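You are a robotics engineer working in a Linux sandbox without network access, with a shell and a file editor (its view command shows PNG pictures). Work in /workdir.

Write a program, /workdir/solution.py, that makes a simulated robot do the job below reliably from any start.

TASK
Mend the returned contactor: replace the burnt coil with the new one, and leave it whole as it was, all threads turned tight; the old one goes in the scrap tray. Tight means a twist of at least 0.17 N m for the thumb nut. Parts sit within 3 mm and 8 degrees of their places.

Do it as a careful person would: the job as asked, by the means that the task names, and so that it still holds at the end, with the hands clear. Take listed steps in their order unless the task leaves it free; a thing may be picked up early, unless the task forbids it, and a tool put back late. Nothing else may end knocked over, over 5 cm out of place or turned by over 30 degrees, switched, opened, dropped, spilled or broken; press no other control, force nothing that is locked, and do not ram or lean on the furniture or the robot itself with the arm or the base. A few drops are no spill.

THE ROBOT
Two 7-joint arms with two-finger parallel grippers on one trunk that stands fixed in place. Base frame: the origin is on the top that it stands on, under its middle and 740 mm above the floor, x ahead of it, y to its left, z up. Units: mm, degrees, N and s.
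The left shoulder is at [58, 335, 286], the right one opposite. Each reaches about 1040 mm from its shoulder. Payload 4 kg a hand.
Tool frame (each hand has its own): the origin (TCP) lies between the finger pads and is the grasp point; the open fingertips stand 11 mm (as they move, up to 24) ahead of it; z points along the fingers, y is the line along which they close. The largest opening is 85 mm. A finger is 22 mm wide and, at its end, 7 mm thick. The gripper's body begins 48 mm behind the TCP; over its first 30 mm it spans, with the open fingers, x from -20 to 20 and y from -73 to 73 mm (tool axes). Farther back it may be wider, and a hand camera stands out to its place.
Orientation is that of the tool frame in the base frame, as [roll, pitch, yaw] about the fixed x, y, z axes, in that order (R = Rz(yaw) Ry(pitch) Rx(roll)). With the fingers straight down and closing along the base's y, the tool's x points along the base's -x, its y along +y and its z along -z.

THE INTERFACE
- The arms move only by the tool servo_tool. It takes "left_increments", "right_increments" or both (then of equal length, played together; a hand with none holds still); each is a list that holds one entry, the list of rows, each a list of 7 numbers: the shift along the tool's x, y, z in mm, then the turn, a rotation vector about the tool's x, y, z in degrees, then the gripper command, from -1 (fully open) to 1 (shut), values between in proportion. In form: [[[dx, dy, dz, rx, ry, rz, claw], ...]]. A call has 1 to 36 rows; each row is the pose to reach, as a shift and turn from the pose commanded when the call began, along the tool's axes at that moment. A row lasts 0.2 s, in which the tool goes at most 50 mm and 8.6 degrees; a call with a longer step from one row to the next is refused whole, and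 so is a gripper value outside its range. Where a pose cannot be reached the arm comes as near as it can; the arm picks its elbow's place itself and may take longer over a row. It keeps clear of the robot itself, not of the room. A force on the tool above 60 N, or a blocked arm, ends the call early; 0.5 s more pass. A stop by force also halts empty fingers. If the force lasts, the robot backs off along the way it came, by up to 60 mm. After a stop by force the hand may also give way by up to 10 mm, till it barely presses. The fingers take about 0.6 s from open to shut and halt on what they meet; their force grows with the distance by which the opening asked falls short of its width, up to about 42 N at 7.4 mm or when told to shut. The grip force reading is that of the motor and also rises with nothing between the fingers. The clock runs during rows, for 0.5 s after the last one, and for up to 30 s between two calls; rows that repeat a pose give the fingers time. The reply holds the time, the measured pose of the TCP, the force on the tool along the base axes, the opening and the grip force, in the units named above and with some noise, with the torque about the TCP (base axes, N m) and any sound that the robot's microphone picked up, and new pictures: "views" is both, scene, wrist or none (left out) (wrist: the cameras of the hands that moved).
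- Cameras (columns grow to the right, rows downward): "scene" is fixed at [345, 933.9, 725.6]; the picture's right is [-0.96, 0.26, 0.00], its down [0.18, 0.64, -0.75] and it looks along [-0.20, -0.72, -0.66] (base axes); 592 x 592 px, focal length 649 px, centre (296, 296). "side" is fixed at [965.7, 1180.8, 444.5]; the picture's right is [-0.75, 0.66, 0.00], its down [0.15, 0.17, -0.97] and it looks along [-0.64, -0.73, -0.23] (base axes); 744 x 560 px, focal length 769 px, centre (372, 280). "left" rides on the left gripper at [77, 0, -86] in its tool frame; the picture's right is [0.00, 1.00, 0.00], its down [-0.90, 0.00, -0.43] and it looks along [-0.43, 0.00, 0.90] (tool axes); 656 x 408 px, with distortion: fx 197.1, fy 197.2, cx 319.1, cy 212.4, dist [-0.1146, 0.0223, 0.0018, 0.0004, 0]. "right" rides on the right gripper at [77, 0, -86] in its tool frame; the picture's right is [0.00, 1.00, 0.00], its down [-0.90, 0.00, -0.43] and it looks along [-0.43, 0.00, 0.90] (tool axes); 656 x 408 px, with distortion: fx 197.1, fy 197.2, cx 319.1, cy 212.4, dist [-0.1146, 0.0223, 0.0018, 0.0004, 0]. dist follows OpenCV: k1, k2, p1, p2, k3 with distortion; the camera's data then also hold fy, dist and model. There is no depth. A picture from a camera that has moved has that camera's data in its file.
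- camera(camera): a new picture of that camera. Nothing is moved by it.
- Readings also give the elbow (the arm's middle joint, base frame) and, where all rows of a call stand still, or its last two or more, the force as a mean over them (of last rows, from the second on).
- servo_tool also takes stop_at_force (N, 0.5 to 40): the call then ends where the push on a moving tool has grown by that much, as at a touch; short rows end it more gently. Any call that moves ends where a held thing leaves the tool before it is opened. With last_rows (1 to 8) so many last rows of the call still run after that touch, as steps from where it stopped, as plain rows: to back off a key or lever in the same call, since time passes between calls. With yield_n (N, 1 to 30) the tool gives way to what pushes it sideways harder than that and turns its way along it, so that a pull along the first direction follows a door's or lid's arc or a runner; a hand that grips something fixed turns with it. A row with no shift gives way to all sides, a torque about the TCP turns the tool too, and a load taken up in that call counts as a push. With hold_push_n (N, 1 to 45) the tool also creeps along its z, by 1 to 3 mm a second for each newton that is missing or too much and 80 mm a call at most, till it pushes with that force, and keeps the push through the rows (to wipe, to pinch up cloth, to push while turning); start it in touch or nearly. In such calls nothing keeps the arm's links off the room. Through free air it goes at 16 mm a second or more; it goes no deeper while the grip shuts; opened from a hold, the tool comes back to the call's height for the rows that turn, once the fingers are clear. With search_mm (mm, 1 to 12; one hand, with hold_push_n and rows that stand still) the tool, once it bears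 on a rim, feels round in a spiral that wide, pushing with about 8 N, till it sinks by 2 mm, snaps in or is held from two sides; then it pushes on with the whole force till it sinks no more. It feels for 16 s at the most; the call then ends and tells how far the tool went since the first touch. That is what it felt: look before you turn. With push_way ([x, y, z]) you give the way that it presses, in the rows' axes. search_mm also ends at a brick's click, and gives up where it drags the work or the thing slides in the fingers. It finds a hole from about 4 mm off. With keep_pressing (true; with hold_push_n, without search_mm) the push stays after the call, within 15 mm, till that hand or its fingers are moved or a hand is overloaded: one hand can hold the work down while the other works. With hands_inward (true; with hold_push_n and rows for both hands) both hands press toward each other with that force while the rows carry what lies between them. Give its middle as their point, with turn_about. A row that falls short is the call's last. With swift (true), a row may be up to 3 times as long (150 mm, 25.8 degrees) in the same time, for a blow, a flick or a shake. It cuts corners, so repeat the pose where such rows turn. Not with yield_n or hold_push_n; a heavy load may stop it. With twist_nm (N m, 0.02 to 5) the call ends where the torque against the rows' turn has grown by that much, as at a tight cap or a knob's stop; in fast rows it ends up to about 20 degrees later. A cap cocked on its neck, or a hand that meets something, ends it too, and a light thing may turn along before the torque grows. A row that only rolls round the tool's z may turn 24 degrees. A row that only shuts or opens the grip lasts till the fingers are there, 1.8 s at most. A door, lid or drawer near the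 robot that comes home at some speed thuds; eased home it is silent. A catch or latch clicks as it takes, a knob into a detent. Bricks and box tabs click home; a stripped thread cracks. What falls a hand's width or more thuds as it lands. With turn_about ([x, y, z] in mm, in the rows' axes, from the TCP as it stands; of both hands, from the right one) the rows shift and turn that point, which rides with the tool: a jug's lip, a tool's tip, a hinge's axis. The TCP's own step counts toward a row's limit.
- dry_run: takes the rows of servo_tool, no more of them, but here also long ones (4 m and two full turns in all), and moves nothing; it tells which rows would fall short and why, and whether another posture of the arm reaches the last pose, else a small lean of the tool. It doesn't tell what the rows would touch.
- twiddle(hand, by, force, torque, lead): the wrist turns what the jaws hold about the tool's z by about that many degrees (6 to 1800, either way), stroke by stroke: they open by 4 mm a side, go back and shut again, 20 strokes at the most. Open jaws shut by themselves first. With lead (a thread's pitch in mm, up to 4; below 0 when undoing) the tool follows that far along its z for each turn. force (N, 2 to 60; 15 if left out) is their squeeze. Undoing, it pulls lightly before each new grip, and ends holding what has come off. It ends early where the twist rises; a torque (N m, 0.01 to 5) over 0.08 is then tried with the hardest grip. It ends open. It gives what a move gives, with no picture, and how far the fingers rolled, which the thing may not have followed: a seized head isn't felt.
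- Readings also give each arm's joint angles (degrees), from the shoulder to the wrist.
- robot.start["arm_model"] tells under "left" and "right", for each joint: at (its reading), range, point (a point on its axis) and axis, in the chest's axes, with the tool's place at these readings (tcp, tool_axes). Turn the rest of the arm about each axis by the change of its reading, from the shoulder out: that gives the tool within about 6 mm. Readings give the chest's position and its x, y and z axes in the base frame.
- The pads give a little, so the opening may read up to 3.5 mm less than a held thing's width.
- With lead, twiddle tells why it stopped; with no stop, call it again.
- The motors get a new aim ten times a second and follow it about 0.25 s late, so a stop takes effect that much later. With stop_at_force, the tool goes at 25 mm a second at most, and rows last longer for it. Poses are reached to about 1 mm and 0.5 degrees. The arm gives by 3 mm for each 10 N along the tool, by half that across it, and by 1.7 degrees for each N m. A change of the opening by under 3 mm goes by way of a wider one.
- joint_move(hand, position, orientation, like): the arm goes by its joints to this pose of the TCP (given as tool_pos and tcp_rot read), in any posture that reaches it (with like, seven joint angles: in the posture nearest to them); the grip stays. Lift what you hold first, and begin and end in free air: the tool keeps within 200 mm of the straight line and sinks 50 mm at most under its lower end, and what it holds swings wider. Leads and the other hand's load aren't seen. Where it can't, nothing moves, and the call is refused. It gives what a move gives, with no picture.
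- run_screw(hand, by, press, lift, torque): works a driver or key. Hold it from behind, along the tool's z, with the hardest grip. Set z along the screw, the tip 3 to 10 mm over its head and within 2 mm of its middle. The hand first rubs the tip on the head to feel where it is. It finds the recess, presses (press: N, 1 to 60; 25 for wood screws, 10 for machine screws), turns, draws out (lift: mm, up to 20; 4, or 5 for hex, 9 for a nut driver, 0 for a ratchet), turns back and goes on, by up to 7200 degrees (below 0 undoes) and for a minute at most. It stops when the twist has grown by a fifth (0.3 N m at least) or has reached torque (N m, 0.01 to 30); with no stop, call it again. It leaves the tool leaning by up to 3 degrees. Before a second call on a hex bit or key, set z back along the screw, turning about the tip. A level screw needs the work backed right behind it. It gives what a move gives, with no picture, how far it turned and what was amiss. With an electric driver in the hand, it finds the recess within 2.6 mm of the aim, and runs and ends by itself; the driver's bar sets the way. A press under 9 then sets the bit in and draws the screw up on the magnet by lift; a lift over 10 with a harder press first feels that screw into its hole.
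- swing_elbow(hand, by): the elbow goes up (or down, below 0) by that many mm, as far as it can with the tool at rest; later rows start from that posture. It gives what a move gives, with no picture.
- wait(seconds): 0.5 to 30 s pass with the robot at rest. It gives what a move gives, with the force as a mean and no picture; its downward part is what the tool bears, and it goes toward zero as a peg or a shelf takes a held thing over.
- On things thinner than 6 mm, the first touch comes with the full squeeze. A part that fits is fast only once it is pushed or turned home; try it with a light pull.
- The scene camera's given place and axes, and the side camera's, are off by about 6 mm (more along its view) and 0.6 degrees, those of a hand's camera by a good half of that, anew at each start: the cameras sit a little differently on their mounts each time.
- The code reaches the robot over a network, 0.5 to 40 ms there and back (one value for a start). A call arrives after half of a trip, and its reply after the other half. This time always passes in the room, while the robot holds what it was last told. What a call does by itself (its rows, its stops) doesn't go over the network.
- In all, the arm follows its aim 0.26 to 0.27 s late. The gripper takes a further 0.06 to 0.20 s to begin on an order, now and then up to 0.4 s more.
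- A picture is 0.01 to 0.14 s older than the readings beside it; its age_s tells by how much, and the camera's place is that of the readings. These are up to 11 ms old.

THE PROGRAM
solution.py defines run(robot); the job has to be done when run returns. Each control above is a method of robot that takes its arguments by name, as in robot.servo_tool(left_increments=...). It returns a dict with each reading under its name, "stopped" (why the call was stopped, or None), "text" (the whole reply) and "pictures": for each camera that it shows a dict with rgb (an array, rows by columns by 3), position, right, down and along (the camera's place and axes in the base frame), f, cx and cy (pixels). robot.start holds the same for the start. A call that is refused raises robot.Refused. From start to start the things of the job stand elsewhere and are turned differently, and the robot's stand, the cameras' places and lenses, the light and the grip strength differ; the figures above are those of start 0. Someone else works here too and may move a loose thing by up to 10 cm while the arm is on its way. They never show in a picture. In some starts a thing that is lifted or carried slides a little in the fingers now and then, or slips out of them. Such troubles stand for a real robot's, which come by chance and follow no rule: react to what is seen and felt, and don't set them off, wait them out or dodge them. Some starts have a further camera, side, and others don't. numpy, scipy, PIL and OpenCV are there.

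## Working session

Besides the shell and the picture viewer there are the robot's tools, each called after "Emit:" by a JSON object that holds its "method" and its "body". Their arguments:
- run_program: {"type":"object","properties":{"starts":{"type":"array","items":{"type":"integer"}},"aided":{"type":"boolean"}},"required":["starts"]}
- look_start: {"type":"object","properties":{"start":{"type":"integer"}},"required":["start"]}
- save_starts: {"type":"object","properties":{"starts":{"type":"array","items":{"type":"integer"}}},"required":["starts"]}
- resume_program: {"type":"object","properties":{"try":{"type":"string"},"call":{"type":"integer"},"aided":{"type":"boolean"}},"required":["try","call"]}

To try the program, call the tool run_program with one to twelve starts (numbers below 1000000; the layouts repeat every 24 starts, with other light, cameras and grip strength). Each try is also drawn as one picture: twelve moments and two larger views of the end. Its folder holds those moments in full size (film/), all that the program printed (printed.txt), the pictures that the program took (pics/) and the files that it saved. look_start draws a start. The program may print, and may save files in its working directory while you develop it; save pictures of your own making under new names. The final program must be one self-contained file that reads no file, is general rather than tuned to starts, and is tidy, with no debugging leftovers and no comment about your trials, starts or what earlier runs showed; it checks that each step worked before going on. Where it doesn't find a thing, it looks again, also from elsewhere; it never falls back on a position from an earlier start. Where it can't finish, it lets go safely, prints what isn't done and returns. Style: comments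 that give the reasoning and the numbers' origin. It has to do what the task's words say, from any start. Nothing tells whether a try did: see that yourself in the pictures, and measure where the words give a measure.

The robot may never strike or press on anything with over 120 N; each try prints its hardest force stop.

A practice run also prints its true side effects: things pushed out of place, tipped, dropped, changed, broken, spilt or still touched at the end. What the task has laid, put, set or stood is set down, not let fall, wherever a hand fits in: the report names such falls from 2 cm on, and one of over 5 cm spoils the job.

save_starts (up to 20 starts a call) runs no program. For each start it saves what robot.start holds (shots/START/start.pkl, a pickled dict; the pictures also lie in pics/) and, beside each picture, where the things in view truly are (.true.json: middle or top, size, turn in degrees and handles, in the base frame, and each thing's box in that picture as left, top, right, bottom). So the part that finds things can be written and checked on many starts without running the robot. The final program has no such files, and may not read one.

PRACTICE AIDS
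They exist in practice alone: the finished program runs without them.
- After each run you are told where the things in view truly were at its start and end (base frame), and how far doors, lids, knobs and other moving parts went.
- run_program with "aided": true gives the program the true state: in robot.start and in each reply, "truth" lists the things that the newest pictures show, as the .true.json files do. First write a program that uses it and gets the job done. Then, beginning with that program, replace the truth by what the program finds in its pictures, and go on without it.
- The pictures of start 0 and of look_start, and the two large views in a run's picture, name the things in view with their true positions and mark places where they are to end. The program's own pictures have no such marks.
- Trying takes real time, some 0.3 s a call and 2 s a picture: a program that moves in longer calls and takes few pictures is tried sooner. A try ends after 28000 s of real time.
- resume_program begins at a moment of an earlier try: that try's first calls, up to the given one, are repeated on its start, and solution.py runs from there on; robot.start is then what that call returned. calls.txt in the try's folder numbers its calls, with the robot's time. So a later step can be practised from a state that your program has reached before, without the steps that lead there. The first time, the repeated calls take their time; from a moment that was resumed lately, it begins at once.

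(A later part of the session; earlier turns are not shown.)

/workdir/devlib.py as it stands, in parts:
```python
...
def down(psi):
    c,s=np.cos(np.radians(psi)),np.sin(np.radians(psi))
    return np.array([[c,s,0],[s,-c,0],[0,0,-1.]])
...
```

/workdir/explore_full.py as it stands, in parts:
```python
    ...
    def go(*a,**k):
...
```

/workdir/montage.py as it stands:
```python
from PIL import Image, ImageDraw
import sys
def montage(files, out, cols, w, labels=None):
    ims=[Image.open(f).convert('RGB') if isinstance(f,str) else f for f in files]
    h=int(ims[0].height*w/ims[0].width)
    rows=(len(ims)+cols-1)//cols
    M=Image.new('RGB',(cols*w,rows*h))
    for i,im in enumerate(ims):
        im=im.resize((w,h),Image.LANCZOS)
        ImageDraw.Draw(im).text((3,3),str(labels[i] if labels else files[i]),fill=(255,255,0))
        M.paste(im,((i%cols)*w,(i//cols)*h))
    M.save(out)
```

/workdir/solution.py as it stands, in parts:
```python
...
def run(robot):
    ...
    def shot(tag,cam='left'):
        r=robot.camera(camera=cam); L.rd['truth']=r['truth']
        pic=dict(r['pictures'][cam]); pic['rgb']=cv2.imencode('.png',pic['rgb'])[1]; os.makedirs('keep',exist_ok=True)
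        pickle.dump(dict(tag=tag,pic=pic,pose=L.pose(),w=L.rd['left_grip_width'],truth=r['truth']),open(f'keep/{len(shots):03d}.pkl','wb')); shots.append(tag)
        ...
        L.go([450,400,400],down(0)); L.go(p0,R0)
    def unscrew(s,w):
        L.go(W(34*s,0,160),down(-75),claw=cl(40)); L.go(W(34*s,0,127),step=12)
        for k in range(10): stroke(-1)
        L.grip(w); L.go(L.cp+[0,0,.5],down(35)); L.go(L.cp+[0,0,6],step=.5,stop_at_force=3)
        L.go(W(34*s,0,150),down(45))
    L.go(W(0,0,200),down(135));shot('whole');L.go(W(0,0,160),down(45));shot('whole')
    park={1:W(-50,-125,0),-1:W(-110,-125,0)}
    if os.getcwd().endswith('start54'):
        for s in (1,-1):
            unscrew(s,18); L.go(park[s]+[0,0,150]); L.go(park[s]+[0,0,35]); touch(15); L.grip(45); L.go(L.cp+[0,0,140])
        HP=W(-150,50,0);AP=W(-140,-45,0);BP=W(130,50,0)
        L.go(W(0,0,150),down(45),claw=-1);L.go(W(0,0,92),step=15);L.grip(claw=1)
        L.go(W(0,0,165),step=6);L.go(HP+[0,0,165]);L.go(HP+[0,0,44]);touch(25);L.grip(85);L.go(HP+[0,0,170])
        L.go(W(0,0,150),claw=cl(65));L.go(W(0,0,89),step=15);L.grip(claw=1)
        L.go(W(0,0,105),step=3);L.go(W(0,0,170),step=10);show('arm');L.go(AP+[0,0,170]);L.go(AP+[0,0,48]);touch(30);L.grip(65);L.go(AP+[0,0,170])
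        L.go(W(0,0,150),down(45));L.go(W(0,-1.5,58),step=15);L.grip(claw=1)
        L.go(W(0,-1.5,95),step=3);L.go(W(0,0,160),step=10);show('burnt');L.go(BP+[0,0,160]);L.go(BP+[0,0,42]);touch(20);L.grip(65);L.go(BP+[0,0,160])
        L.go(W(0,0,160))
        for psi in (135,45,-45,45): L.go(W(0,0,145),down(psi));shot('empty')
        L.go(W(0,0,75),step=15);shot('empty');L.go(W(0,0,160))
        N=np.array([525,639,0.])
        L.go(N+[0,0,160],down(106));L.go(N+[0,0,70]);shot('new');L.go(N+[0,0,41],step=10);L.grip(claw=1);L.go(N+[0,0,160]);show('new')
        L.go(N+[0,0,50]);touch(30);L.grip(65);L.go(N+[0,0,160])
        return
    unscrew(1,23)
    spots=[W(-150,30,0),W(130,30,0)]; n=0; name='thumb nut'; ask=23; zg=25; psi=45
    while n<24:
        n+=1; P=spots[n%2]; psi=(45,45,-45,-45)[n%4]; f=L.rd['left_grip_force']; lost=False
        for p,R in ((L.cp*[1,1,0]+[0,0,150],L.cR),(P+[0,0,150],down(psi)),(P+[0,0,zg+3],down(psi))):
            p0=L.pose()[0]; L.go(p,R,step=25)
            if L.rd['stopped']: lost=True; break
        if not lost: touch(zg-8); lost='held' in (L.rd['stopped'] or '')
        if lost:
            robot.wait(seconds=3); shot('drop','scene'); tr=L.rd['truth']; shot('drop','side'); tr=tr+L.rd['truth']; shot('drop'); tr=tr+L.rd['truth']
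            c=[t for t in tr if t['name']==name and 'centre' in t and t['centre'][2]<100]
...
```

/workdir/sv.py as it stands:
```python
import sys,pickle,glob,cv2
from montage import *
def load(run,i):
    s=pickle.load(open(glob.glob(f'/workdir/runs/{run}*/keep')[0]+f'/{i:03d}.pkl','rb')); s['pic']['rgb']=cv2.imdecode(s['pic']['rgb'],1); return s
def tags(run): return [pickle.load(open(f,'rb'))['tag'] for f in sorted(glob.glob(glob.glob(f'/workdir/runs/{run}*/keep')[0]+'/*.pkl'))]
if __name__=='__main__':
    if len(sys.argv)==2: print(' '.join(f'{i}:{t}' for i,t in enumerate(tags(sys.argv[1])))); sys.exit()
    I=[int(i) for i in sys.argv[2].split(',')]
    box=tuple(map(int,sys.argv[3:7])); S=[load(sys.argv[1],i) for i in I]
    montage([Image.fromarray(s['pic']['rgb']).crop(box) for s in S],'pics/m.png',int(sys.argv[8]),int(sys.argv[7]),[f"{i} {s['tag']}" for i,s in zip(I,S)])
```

Emit:
{"method": "run_program", "body": {"starts": [54,6,174,198,246,318,414,438], "aided": true}}

```text
start 54: the program ran to its end; ended at 271 s after 91 calls; force stops 0; side effects: rw burnt is still touched; rw armature is still touched; picture: runs/016_start54/film.png
truly, at the start (base frame, mm): new coil middle [525.0, 639.0, 25.0], turned 106.0 degrees; contact head middle [364.0, 378.0, 79.0], turned -135.0 degrees; thumb nut middle [388.0, 402.0, 110.0], turned -135.0 degrees; thumb nut middle [340.0, 354.0, 110.0], turned -135.0 degrees; burnt coil middle [363.0, 379.0, 42.0], turned -135.0 degrees; scrap tray top [104.0, 146.0, 4.0], turned -148.0 degrees; magnet housing middle [364.0, 378.0, 62.0], turned -135.0 degrees; repair jig middle [364.0, 378.0, 9.0], turned -135.0 degrees; coil change leaflet middle [612.0, 288.0, 133.0], turned -136.0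 degrees; spare coil kit board middle [549.0, 608.0, 4.0], turned -168.0 degrees; yellow box middle [138.0, -74.0, 8.0], turned -134.0 degrees
truly, at the end (base frame, mm): new coil middle [525.0, 639.0, 25.0], turned 106.0 degrees; sprung armature middle [368.0, 375.0, 70.0], turned -141.0 degrees; contact head middle [505.0, 448.0, 23.0], turned -135.0 degrees; thumb nut middle [354.0, 545.0, 9.0], turned -4.0 degrees; thumb nut middle [312.0, 503.0, 9.0], turned -6.0 degrees; burnt coil middle [363.0, 380.0, 42.0], turned -135.0 degrees; scrap tray top [104.0, 146.0, 4.0], turned -148.0 degrees; magnet housing middle [364.0, 379.0, 62.0], turned -135.0 degrees; repair jig middle [364.0, 378.0, 9.0], turned -135.0 degrees; coil change leaflet middle [612.0, 288.0, 133.0], turned -136.0 degrees; spare coil kit board middle [549.0, 608.0, 4.0], turned -168.0 degrees; scrap tray middle [104.0, 146.0, 15.0], turned -148.0 degrees; yellow box middle [138.0, -74.0, 8.0], turned -134.0 degrees

start 6: the program ran to its end; ended at 182 s after 72 calls; force stops 0; side effects: none; picture: runs/016_start6/film.png
truly, at the start (base frame, mm): new coil middle [525.0, 639.0, 25.0], turned 106.0 degrees; contact head middle [364.0, 378.0, 79.0], turned -135.0 degrees; thumb nut middle [388.0, 402.0, 110.0], turned -135.0 degrees; thumb nut middle [340.0, 354.0, 110.0], turned -135.0 degrees; burnt coil middle [363.0, 379.0, 42.0], turned -135.0 degrees; scrap tray top [104.0, 146.0, 4.0], turned -148.0 degrees; magnet housing middle [364.0, 378.0, 62.0], turned -135.0 degrees; repair jig middle [364.0, 378.0, 9.0], turned -135.0 degrees; spare coil kit board middle [549.0, 608.0, 4.0], turned -168.0 degrees; coil change leaflet middle [612.0, 288.0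, 133.0], turned -136.0 degrees; yellow box middle [138.0, -74.0, 8.0], turned -134.0 degrees; scrap tray middle [104.0, 146.0, 15.0], turned -148.0 degrees
truly, at the end (base frame, mm): new coil middle [585.0, 539.0, 20.0], turned -81.0 degrees; contact head middle [364.0, 378.0, 79.0], turned -135.0 degrees; thumb nut middle [388.0, 402.0, 110.0], turned -135.0 degrees; thumb nut middle [281.0, 319.0, 12.0], turned 100.0 degrees; burnt coil middle [363.0, 379.0, 42.0], turned -135.0 degrees; scrap tray top [104.0, 146.0, 4.0], turned -148.0 degrees; spare coil kit board middle [549.0, 608.0, 4.0], turned -168.0 degrees; coil change leaflet middle [612.0, 288.0, 133.0], turned -136.0 degrees; magnet housing middle [364.0, 378.0, 62.0], turned -135.0 degrees; repair jig middle [364.0, 378.0, 9.0], turned -135.0 degrees; yellow box middle [138.0, -74.0, 8.0], turned -134.0 degrees; scrap tray middle [104.0, 146.0, 15.0], turned -148.0 degrees
DROP n 2 thumb nut F 7.1 from [293.8 264.6  25.4] to [293.6 265.1 150. ] at [293.3 265.6 149. ] psi 44.7 -> [([281.0, 319.0, 12.0], 90)]
DROP n 7 new coil F 7.3 from [491.7 463.4 150. ] to [293.6 265.1 150. ] at [491.7 462.8 149.8] psi -44.9 -> [([585.0, 539.0, 20.0], 165)]

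start 174: the program ran to its end; ended at 356 s after 164 calls; force stops 0; side effects: none; picture: runs/016_start174/film.png
truly, at the start (base frame, mm): new coil middle [525.0, 639.0, 25.0], turned 106.0 degrees; contact head middle [364.0, 378.0, 79.0], turned -135.0 degrees; thumb nut middle [388.0, 402.0, 110.0], turned -135.0 degrees; thumb nut middle [340.0, 354.0, 110.0], turned -135.0 degrees; burnt coil middle [363.0, 379.0, 42.0], turned -135.0 degrees; scrap tray top [104.0, 146.0, 4.0], turned -148.0 degrees; spare coil kit board middle [549.0, 608.0, 4.0], turned -168.0 degrees; magnet housing middle [364.0, 378.0, 62.0], turned -135.0 degrees; repair jig middle [364.0, 378.0, 9.0], turned -135.0 degrees; coil change leaflet middle [612.0, 288.0, 133.0], turned -136.0 degrees; yellow box middle [138.0, -74.0, 8.0], turned -134.0 degrees; scrap tray middle [104.0, 146.0, 15.0], turned -148.0 degrees
truly, at the end (base frame, mm): new coil middle [525.0, 639.0, 25.0], turned 106.0 degrees; contact head middle [364.0, 378.0, 79.0], turned -135.0 degrees; thumb nut middle [388.0, 402.0, 110.0], turned -135.0 degrees; thumb nut middle [340.0, 354.0, 116.0], turned -21.0 degrees; burnt coil middle [363.0, 379.0, 42.0], turned -135.0 degrees; scrap tray top [104.0, 146.0, 4.0], turned -148.0 degrees; magnet housing middle [364.0, 378.0, 62.0], turned -135.0 degrees; repair jig middle [364.0, 378.0, 9.0], turned -135.0 degrees; spare coil kit board middle [549.0, 608.0, 4.0], turned -168.0 degrees; coil change leaflet middle [612.0, 288.0, 133.0], turned -136.0 degrees; yellow box middle [138.0, -74.0, 8.0], turned -134.0 degrees; scrap tray middle [104.0, 146.0, 15.0], turned -148.0 degrees

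start 198: the program ran to its end; ended at 352 s after 164 calls; force stops 0; side effects: none; picture: runs/016_start198/film.png
truly, at the start (base frame, mm): new coil middle [525.0, 639.0, 25.0], turned 106.0 degrees; contact head middle [364.0, 378.0, 79.0], turned -135.0 degrees; thumb nut middle [388.0, 402.0, 110.0], turned -135.0 degrees; thumb nut middle [340.0, 354.0, 110.0], turned -135.0 degrees; burnt coil middle [363.0, 379.0, 42.0], turned -135.0 degrees; scrap tray top [104.0, 146.0, 4.0], turned -148.0 degrees; spare coil kit board middle [549.0, 608.0, 4.0], turned -168.0 degrees; magnet housing middle [364.0, 378.0, 62.0], turned -135.0 degrees; repair jig middle [364.0, 378.0, 9.0], turned -135.0 degrees; coil change leaflet middle [612.0, 288.0, 133.0], turned -136.0 degrees; yellow box middle [138.0, -74.0, 8.0], turned -134.0 degrees; scrap tray middle [104.0, 146.0, 15.0], turned -148.0 degrees
truly, at the end (base frame, mm): new coil middle [525.0, 639.0, 25.0], turned 106.0 degrees; contact head middle [364.0, 378.0, 79.0], turned -135.0 degrees; thumb nut middle [388.0, 402.0, 110.0], turned -135.0 degrees; thumb nut middle [340.0, 354.0, 116.0], turned 21.0 degrees; burnt coil middle [363.0, 379.0, 42.0], turned -135.0 degrees; scrap tray top [104.0, 146.0, 4.0], turned -148.0 degrees; magnet housing middle [364.0, 378.0, 62.0], turned -135.0 degrees; repair jig middle [364.0, 378.0, 9.0], turned -135.0 degrees; spare coil kit board middle [549.0, 608.0, 4.0], turned -168.0 degrees; coil change leaflet middle [612.0, 288.0, 133.0], turned -136.0 degrees; yellow box middle [138.0, -74.0, 8.0], turned -134.0 degrees; scrap tray middle [104.0, 146.0, 15.0], turned -148.0 degrees

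start 246: the program ran to its end; ended at 353 s after 164 calls; force stops 0; side effects: none; picture: runs/016_start246/film.png
truly, at the start (base frame, mm): new coil middle [525.0, 639.0, 25.0], turned 106.0 degrees; contact head middle [364.0, 378.0, 79.0], turned -135.0 degrees; thumb nut middle [388.0, 402.0, 110.0], turned -135.0 degrees; thumb nut middle [340.0, 354.0, 110.0], turned -135.0 degrees; burnt coil middle [363.0, 379.0, 42.0], turned -135.0 degrees; scrap tray top [104.0, 146.0, 4.0], turned -148.0 degrees; magnet housing middle [364.0, 378.0, 62.0], turned -135.0 degrees; spare coil kit board middle [549.0, 608.0, 4.0], turned -168.0 degrees; repair jig middle [364.0, 378.0, 9.0], turned -135.0 degrees; coil change leaflet middle [612.0, 288.0, 133.0], turned -136.0 degrees; yellow box middle [138.0, -74.0, 8.0], turned -134.0 degrees; scrap tray middle [104.0, 146.0, 15.0], turned -148.0 degrees
truly, at the end (base frame, mm): new coil middle [525.0, 639.0, 25.0], turned 106.0 degrees; contact head middle [364.0, 378.0, 79.0], turned -135.0 degrees; thumb nut middle [388.0, 402.0, 110.0], turned -135.0 degrees; thumb nut middle [340.0, 354.0, 116.0], turned -34.0 degrees; burnt coil middle [363.0, 379.0, 42.0], turned -135.0 degrees; scrap tray top [104.0, 146.0, 4.0], turned -148.0 degrees; magnet housing middle [364.0, 378.0, 62.0], turned -135.0 degrees; repair jig middle [364.0, 378.0, 9.0], turned -135.0 degrees; spare coil kit board middle [549.0, 608.0, 4.0], turned -168.0 degrees; coil change leaflet middle [612.0, 288.0, 133.0], turned -136.0 degrees; yellow box middle [138.0, -74.0, 8.0], turned -134.0 degrees; scrap tray middle [104.0, 146.0, 15.0], turned -148.0 degrees

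start 318: the program ran to its end; ended at 351 s after 164 calls; force stops 0; side effects: none; picture: runs/016_start318/film.png
truly, at the start (base frame, mm): new coil middle [525.0, 639.0, 25.0], turned 106.0 degrees; contact head middle [364.0, 378.0, 79.0], turned -135.0 degrees; thumb nut middle [388.0, 402.0, 110.0], turned -135.0 degrees; thumb nut middle [340.0, 354.0, 110.0], turned -135.0 degrees; burnt coil middle [363.0, 379.0, 42.0], turned -135.0 degrees; scrap tray top [104.0, 146.0, 4.0], turned -148.0 degrees; magnet housing middle [364.0, 378.0, 62.0], turned -135.0 degrees; repair jig middle [364.0, 378.0, 9.0], turned -135.0 degrees; coil change leaflet middle [612.0, 288.0, 133.0], turned -136.0 degrees; spare coil kit board middle [549.0, 608.0, 4.0], turned -168.0 degrees; yellow box middle [138.0, -74.0, 8.0], turned -134.0 degrees; scrap tray middle [104.0, 146.0, 15.0], turned -148.0 degrees
truly, at the end (base frame, mm): new coil middle [525.0, 639.0, 25.0], turned 106.0 degrees; contact head middle [364.0, 378.0, 79.0], turned -135.0 degrees; thumb nut middle [388.0, 402.0, 110.0], turned -135.0 degrees; thumb nut middle [341.0, 354.0, 116.0], turned -14.0 degrees; burnt coil middle [364.0, 379.0, 42.0], turned -135.0 degrees; scrap tray top [104.0, 146.0, 4.0], turned -148.0 degrees; magnet housing middle [364.0, 378.0, 62.0], turned -135.0 degrees; repair jig middle [364.0, 378.0, 9.0], turned -135.0 degrees; spare coil kit board middle [549.0, 608.0, 4.0], turned -168.0 degrees; coil change leaflet middle [612.0, 288.0, 133.0], turned -136.0 degrees; yellow box middle [138.0, -74.0, 8.0], turned -134.0 degrees; scrap tray middle [104.0, 146.0, 15.0], turned -148.0 degrees

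start 414: the program ran to its end; ended at 356 s after 164 calls; force stops 0; side effects: none; picture: runs/016_start414/film.png
truly, at the start (base frame, mm): new coil middle [525.0, 639.0, 25.0], turned 106.0 degrees; contact head middle [364.0, 378.0, 79.0], turned -135.0 degrees; thumb nut middle [388.0, 402.0, 110.0], turned -135.0 degrees; thumb nut middle [340.0, 354.0, 110.0], turned -135.0 degrees; burnt coil middle [363.0, 379.0, 42.0], turned -135.0 degrees; scrap tray top [104.0, 146.0, 4.0], turned -148.0 degrees; spare coil kit board middle [549.0, 608.0, 4.0], turned -168.0 degrees; magnet housing middle [364.0, 378.0, 62.0], turned -135.0 degrees; repair jig middle [364.0, 378.0, 9.0], turned -135.0 degrees; yellow box middle [138.0, -74.0, 8.0], turned -134.0 degrees; coil change leaflet middle [612.0, 288.0, 133.0], turned -136.0 degrees; scrap tray middle [104.0, 146.0, 15.0], turned -148.0 degrees
truly, at the end (base frame, mm): new coil middle [525.0, 639.0, 25.0], turned 106.0 degrees; contact head middle [364.0, 378.0, 79.0], turned -135.0 degrees; thumb nut middle [388.0, 402.0, 110.0], turned -135.0 degrees; thumb nut middle [257.0, 259.0, 11.0], turned 175.0 degrees; burnt coil middle [362.0, 379.0, 42.0], turned -135.0 degrees; scrap tray top [104.0, 146.0, 4.0], turned -148.0 degrees; magnet housing middle [364.0, 378.0, 62.0], turned -135.0 degrees; repair jig middle [364.0, 378.0, 9.0], turned -135.0 degrees; spare coil kit board middle [549.0, 608.0, 4.0], turned -168.0 degrees; coil change leaflet middle [612.0, 288.0, 133.0], turned -136.0 degrees; yellow box middle [138.0, -74.0, 8.0], turned -134.0 degrees; scrap tray middle [104.0, 146.0, 15.0], turned -148.0 degrees

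start 438: the program ran to its end; ended at 350 s after 164 calls; force stops 0; side effects: none; picture: runs/016_start438/film.png
truly, at the start (base frame, mm): new coil middle [525.0, 639.0, 25.0], turned 106.0 degrees; contact head middle [364.0, 378.0, 79.0], turned -135.0 degrees; thumb nut middle [388.0, 402.0, 110.0], turned -135.0 degrees; thumb nut middle [340.0, 354.0, 110.0], turned -135.0 degrees; burnt coil middle [363.0, 379.0, 42.0], turned -135.0 degrees; scrap tray top [104.0, 146.0, 4.0], turned -148.0 degrees; spare coil kit board middle [549.0, 608.0, 4.0], turned -168.0 degrees; magnet housing middle [364.0, 378.0, 62.0], turned -135.0 degrees; repair jig middle [364.0, 378.0, 9.0], turned -135.0 degrees; coil change leaflet middle [612.0, 288.0, 133.0], turned -136.0 degrees; yellow box middle [138.0, -74.0, 8.0], turned -134.0 degrees; scrap tray middle [104.0, 146.0, 15.0], turned -148.0 degrees
truly, at the end (base frame, mm): new coil middle [525.0, 639.0, 25.0], turned 106.0 degrees; contact head middle [364.0, 378.0, 79.0], turned -135.0 degrees; thumb nut middle [388.0, 402.0, 110.0], turned -135.0 degrees; thumb nut middle [340.0, 354.0, 116.0], turned 55.0 degrees; burnt coil middle [363.0, 379.0, 42.0], turned -135.0 degrees; scrap tray top [104.0, 146.0, 4.0], turned -148.0 degrees; magnet housing middle [364.0, 378.0, 62.0], turned -135.0 degrees; repair jig middle [364.0, 378.0, 9.0], turned -135.0 degrees; spare coil kit board middle [549.0, 608.0, 4.0], turned -168.0 degrees; coil change leaflet middle [612.0, 288.0, 133.0], turned -136.0 degrees; yellow box middle [138.0, -74.0, 8.0], turned -134.0 degrees; scrap tray middle [104.0, 146.0, 15.0], turned -148.0 degrees
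```

```bash
cd /workdir; c(){ sed -E 's/ q \[[^]]*\]//; s/\(left hand\)//; s/ T \[[^]]*\]//' | cut -c1-170; }; grep -n -E "held thing|SHORT" runs/016_start54/log.txt | c; echo; awk 'NR>=30 && NR<=42' runs/016_start54/log.txt | c; echo; sed -n 5,18p runs/016_start414/log.txt | c; python3 sv.py 016_start54
```

```text
38:go t 213.3 p [365.6, 377.7, 170.8] [179.9, -0.2, 45.1] F [-0.4, -0.7, -0.3] w 0.0 32.7 stopped in row 8 : the held thing left the tool; the comman 
61:SHORT t 271.1 p [366.4, 380.0, 70.1] [-179.4, -0.6, 44.9] F [-1.6, 2.2, 31.0] w 73.2 14.1  

go t 198.3 p [506.0, 449.8, 45.8] [-180.0, -0.1, 45.1] F [-0.1, -0.6, -1.6] w 56.2 45.0  
touch t 200.9 p [506.2, 449.0, 37.3] [179.9, -0.1, 45.1] F [0.3, 0.3, 0.0] w 56.2 45.2 stopped in row 10 : the force on the tool changed by as muc 
grip t 202.3 p [506.1, 448.9, 37.3] [179.9, -0.1, 45.1] F [-1.0, -0.2, -0.2] w 85.2 0.1  
go t 203.8 p [506.7, 449.3, 170.7] [179.9, -0.1, 45.1] F [-0.3, 0.4, 0.1] w 85.2 0.1  
go t 205.4 p [362.8, 379.6, 148.6] [179.9, -0.2, 45.1] F [0.4, -0.3, 0.3] w 65.2 0.0  
go t 207.1 p [364.6, 377.6, 88.2] [179.9, -0.1, 45.1] F [-0.6, -0.8, -0.1] w 65.2 0.0  
grip t 209.0 p [364.8, 378.5, 88.4] [179.9, -0.1, 45.1] F [0.4, -0.5, 0.2] w 45.7 44.1  
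go t 210.9 p [364.4, 378.4, 106.0] [179.9, -0.1, 45.1] F [0.3, 0.5, -2.0] w 45.7 44.8  
go t 213.3 p [365.6, 377.7, 170.8] [179.9, -0.2, 45.1] F [-0.4, -0.7, -0.3] w 0.0 32.7 stopped in row 8 : the held thing left the tool; the comman 
go t 215.5 p [452.3, 399.1, 398.6] [-179.8, -0.2, 0.2] F [0.2, 0.3, 0.4] w 0.0 32.7  
go t 218.4 p [741.2, 397.8, 684.7] [180.0, -59.9, -0.1] F [-0.1, -1.4, -0.2] w 0.0 32.4  
go t 220.8 p [741.7, 397.5, 684.9] [123.6, -25.7, 74.1] F [-0.8, 0.4, 0.5] w 0.0 32.5  
go t 222.4 p [741.4, 396.7, 685.8] [119.8, 0.2, 90.0] F [0.1, 0.9, 0.4] w 0.0 32.2  

grip t 80.3 p [339.9, 354.1, 132.9] [-179.9, 0.2, -74.8] F [-2.1, 0.8, 0.0] w 24.1 4.3  
go t 83.8 p [340.1, 354.4, 133.2] [179.8, 0.0, 34.9] F [0.1, -0.7, 0.1] w 23.1 0.5  
go t 87.0 p [339.8, 354.7, 140.3] [179.8, 0.0, 34.9] F [-0.7, -0.1, -0.7] w 23.1 0.7  
go t 88.2 p [340.7, 354.1, 151.2] [179.8, 0.0, 44.7] F [-0.4, 0.6, 0.0] w 23.1 1.3  
go t 89.1 p [340.5, 354.1, 151.0] [179.8, 0.0, 44.7] F [-0.1, 0.5, -0.6] w 23.1 1.2  
go t 90.9 p [293.1, 266.1, 150.9] [179.8, 0.1, 45.1] F [0.2, 0.3, 0.4] w 23.1 0.9  
go t 92.7 p [294.0, 266.1, 28.5] [179.9, 0.2, 45.1] F [0.0, 0.0, -0.3] w 23.1 1.1  
touch t 94.6 p [293.7, 265.5, 24.0] [179.9, 0.1, 45.1] F [0.1, 0.5, 0.3] w 23.1 0.5 stopped in row 7 : the force on the tool changed by as much 
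grip t 96.0 p [293.7, 265.5, 23.9] [179.9, 0.1, 45.1] F [0.2, 0.2, 0.0] w 38.1 0.0  
grip t 97.1 p [293.7, 265.4, 24.0] [179.9, 0.1, 45.1] F [1.0, -0.3, 0.3] w 22.9 0.1  
go t 99.1 p [292.3, 265.9, 149.3] [179.8, 0.1, 45.1] F [0.2, 0.6, -0.1] w 23.2 0.3  
go t 102.2 p [490.6, 463.9, 149.6] [179.8, -0.2, -44.9] F [0.0, -0.2, -0.3] w 23.2 0.4  
go t 104.0 p [489.9, 462.9, 27.0] [179.8, -0.2, -44.9] F [0.4, -0.4, 0.0] w 23.2 0.2  
touch t 105.9 p [491.7, 463.6, 24.0] [179.8, -0.2, -44.8] F [0.5, 0.1, 0.3] w 22.6 0.6 stopped in row 7 : the force on the tool changed by as much 
0:whole 1:whole 2:show arm 3:show arm 4:show arm 5:show arm 6:show arm 7:show arm 8:show arm 9:show arm
```

```bash
cd /workdir; python3 - <<'E'
s=open('solution.py').read()
s=s.replace("if os.getcwd().endswith('start54'):","if True:")
# new coil first, while nothing else can go wrong
a=s.index("        N=np.array([525,639,0.])\n        L.go(N+[0,0,160],down(106));L.go(N+[0,0,70])"); b=s.index("        return\n    unscrew")
blk=s[a:b]; s=s[:a]+s[b:]
s=s.replace("        for s in (1,-1):\n            unscrew(s,18)",blk+"        L.go(W(0,0,170),down(45))\n        for s in (1,-1):\n            unscrew(s,18)")
s=s.replace("L.go(W(0,0,75),step=15);shot('empty');L.go(W(0,0,160))","""L.go(W(0,0,75),step=15);shot('empty');L.go(W(0,0,160))
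        L.go(W(0,0,160),down(135),claw=1)
        for y,z,t in ((-10,150,0),(25,150,25),(-75,60,-20),(-85,45,-45)):
            L.go(W(0,y,160)); L.go(W(0,y,160),down(135)@Rot.from_euler('y',t,degrees=True).as_matrix()); L.go(W(0,y,z),step=15,stop_at_force=5); shot('empty'); L.go(W(0,y,160))
        L.go(W(0,0,170),down(45))
        for x,z,t in ((-25,70,0),(-95,50,-20),(-105,45,-45)):
            L.go(W(x,0,170)); L.go(W(x,0,170),down(45)@Rot.from_euler('y',t,degrees=True).as_matrix()); L.go(W(x,0,z if x<-50 else 145),step=15,stop_at_force=5); shot('empty'); L.go(W(x,0,170))
        L.go(W(0,0,170),down(45))""")
s=s.replace("HP=W(-150,50,0);AP=W(-140,-45,0);BP=W(130,50,0)","HP=W(135,45,0);AP=W(-190,40,0);BP=W(-190,-30,0)")
open('solution.py','w').write(s)
E
python3 -m py_compile solution.py
```

```text
(no output)
```

Emit:
{"method": "run_program", "body": {"starts": [54,6], "aided": true}}

```text
start 54: the program ran to its end; ended at 463 s after 208 calls; force stops 0; side effects: none; picture: runs/017_start54/film.png
truly, at the start (base frame, mm): new coil middle [525.0, 639.0, 25.0], turned 106.0 degrees; contact head middle [364.0, 378.0, 79.0], turned -135.0 degrees; thumb nut middle [388.0, 402.0, 110.0], turned -135.0 degrees; thumb nut middle [340.0, 354.0, 110.0], turned -135.0 degrees; burnt coil middle [363.0, 379.0, 42.0], turned -135.0 degrees; scrap tray top [104.0, 146.0, 4.0], turned -148.0 degrees; magnet housing middle [364.0, 378.0, 62.0], turned -135.0 degrees; repair jig middle [364.0, 378.0, 9.0], turned -135.0 degrees; coil change leaflet middle [612.0, 288.0, 133.0], turned -136.0 degrees; spare coil kit board middle [549.0, 608.0, 4.0], turned -168.0 degrees; yellow box middle [138.0, -74.0, 8.0], turned -134.0 degrees
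truly, at the end (base frame, mm): new coil middle [525.0, 638.0, 25.0], turned 106.0 degrees; sprung armature middle [527.0, 483.0, 21.0], turned -135.0 degrees; contact head middle [301.0, 251.0, 23.0], turned -135.0 degrees; thumb nut middle [354.0, 544.0, 9.0], turned 9.0 degrees; thumb nut middle [311.0, 502.0, 9.0], turned 8.0 degrees; burnt coil middle [476.0, 533.0, 17.0], turned -135.0 degrees; scrap tray top [104.0, 146.0, 4.0], turned -148.0 degrees; magnet housing middle [364.0, 378.0, 62.0], turned -135.0 degrees; repair jig middle [364.0, 378.0, 9.0], turned -135.0 degrees; coil change leaflet middle [612.0, 288.0, 133.0], turned -136.0 degrees; spare coil kit board middle [549.0, 608.0, 4.0], turned -168.0 degrees; scrap tray middle [104.0, 146.0, 15.0], turned -148.0 degrees; yellow box middle [138.0, -74.0, 8.0], turned -134.0 degrees

start 6: the program ran to its end; ended at 466 s after 208 calls; force stops 0; side effects: none; picture: runs/017_start6/film.png
truly, at the start (base frame, mm): new coil middle [525.0, 639.0, 25.0], turned 106.0 degrees; contact head middle [364.0, 378.0, 79.0], turned -135.0 degrees; thumb nut middle [388.0, 402.0, 110.0], turned -135.0 degrees; thumb nut middle [340.0, 354.0, 110.0], turned -135.0 degrees; burnt coil middle [363.0, 379.0, 42.0], turned -135.0 degrees; scrap tray top [104.0, 146.0, 4.0], turned -148.0 degrees; magnet housing middle [364.0, 378.0, 62.0], turned -135.0 degrees; repair jig middle [364.0, 378.0, 9.0], turned -135.0 degrees; spare coil kit board middle [549.0, 608.0, 4.0], turned -168.0 degrees; coil change leaflet middle [612.0, 288.0, 133.0], turned -136.0 degrees; yellow box middle [138.0, -74.0, 8.0], turned -134.0 degrees; scrap tray middle [104.0, 146.0, 15.0], turned -148.0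 degrees
truly, at the end (base frame, mm): new coil middle [525.0, 639.0, 25.0], turned 106.0 degrees; sprung armature middle [526.0, 483.0, 21.0], turned -135.0 degrees; contact head middle [301.0, 252.0, 23.0], turned -135.0 degrees; thumb nut middle [353.0, 544.0, 9.0], turned -1.0 degrees; thumb nut middle [313.0, 502.0, 9.0], turned -3.0 degrees; burnt coil middle [477.0, 533.0, 17.0], turned -135.0 degrees; scrap tray top [104.0, 146.0, 4.0], turned -148.0 degrees; magnet housing middle [364.0, 378.0, 62.0], turned -135.0 degrees; repair jig middle [364.0, 378.0, 9.0], turned -135.0 degrees; coil change leaflet middle [612.0, 288.0, 133.0], turned -136.0 degrees; spare coil kit board middle [549.0, 608.0, 4.0], turned -168.0 degrees; scrap tray middle [104.0, 146.0, 15.0], turned -148.0 degrees; yellow box middle [138.0, -74.0, 8.0], turned -134.0 degrees
```

```bash
cd /workdir; python3 sv.py 017_start54; python3 sv.py 017_start54 11,12,13,14,15,16,18,3,4,5,6,7,8,10,20,21,24,26 272 185 472 385 316 6
```

```text
0:whole 1:whole 2:new 3:show new 4:show new 5:show new 6:show new 7:show new 8:show new 9:show new 10:show new 11:show arm 12:show arm 13:show arm 14:show arm 15:show arm 16:show arm 17:show arm 18:show arm 19:show burnt 20:show burnt 21:show burnt 22:show burnt 23:show burnt 24:show burnt 25:show burnt 26:show burnt 27:empty 28:empty 29:empty 30:empty 31:empty 32:empty 33:empty 34:empty 35:empty 36:empty 37:empty 38:empty
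```

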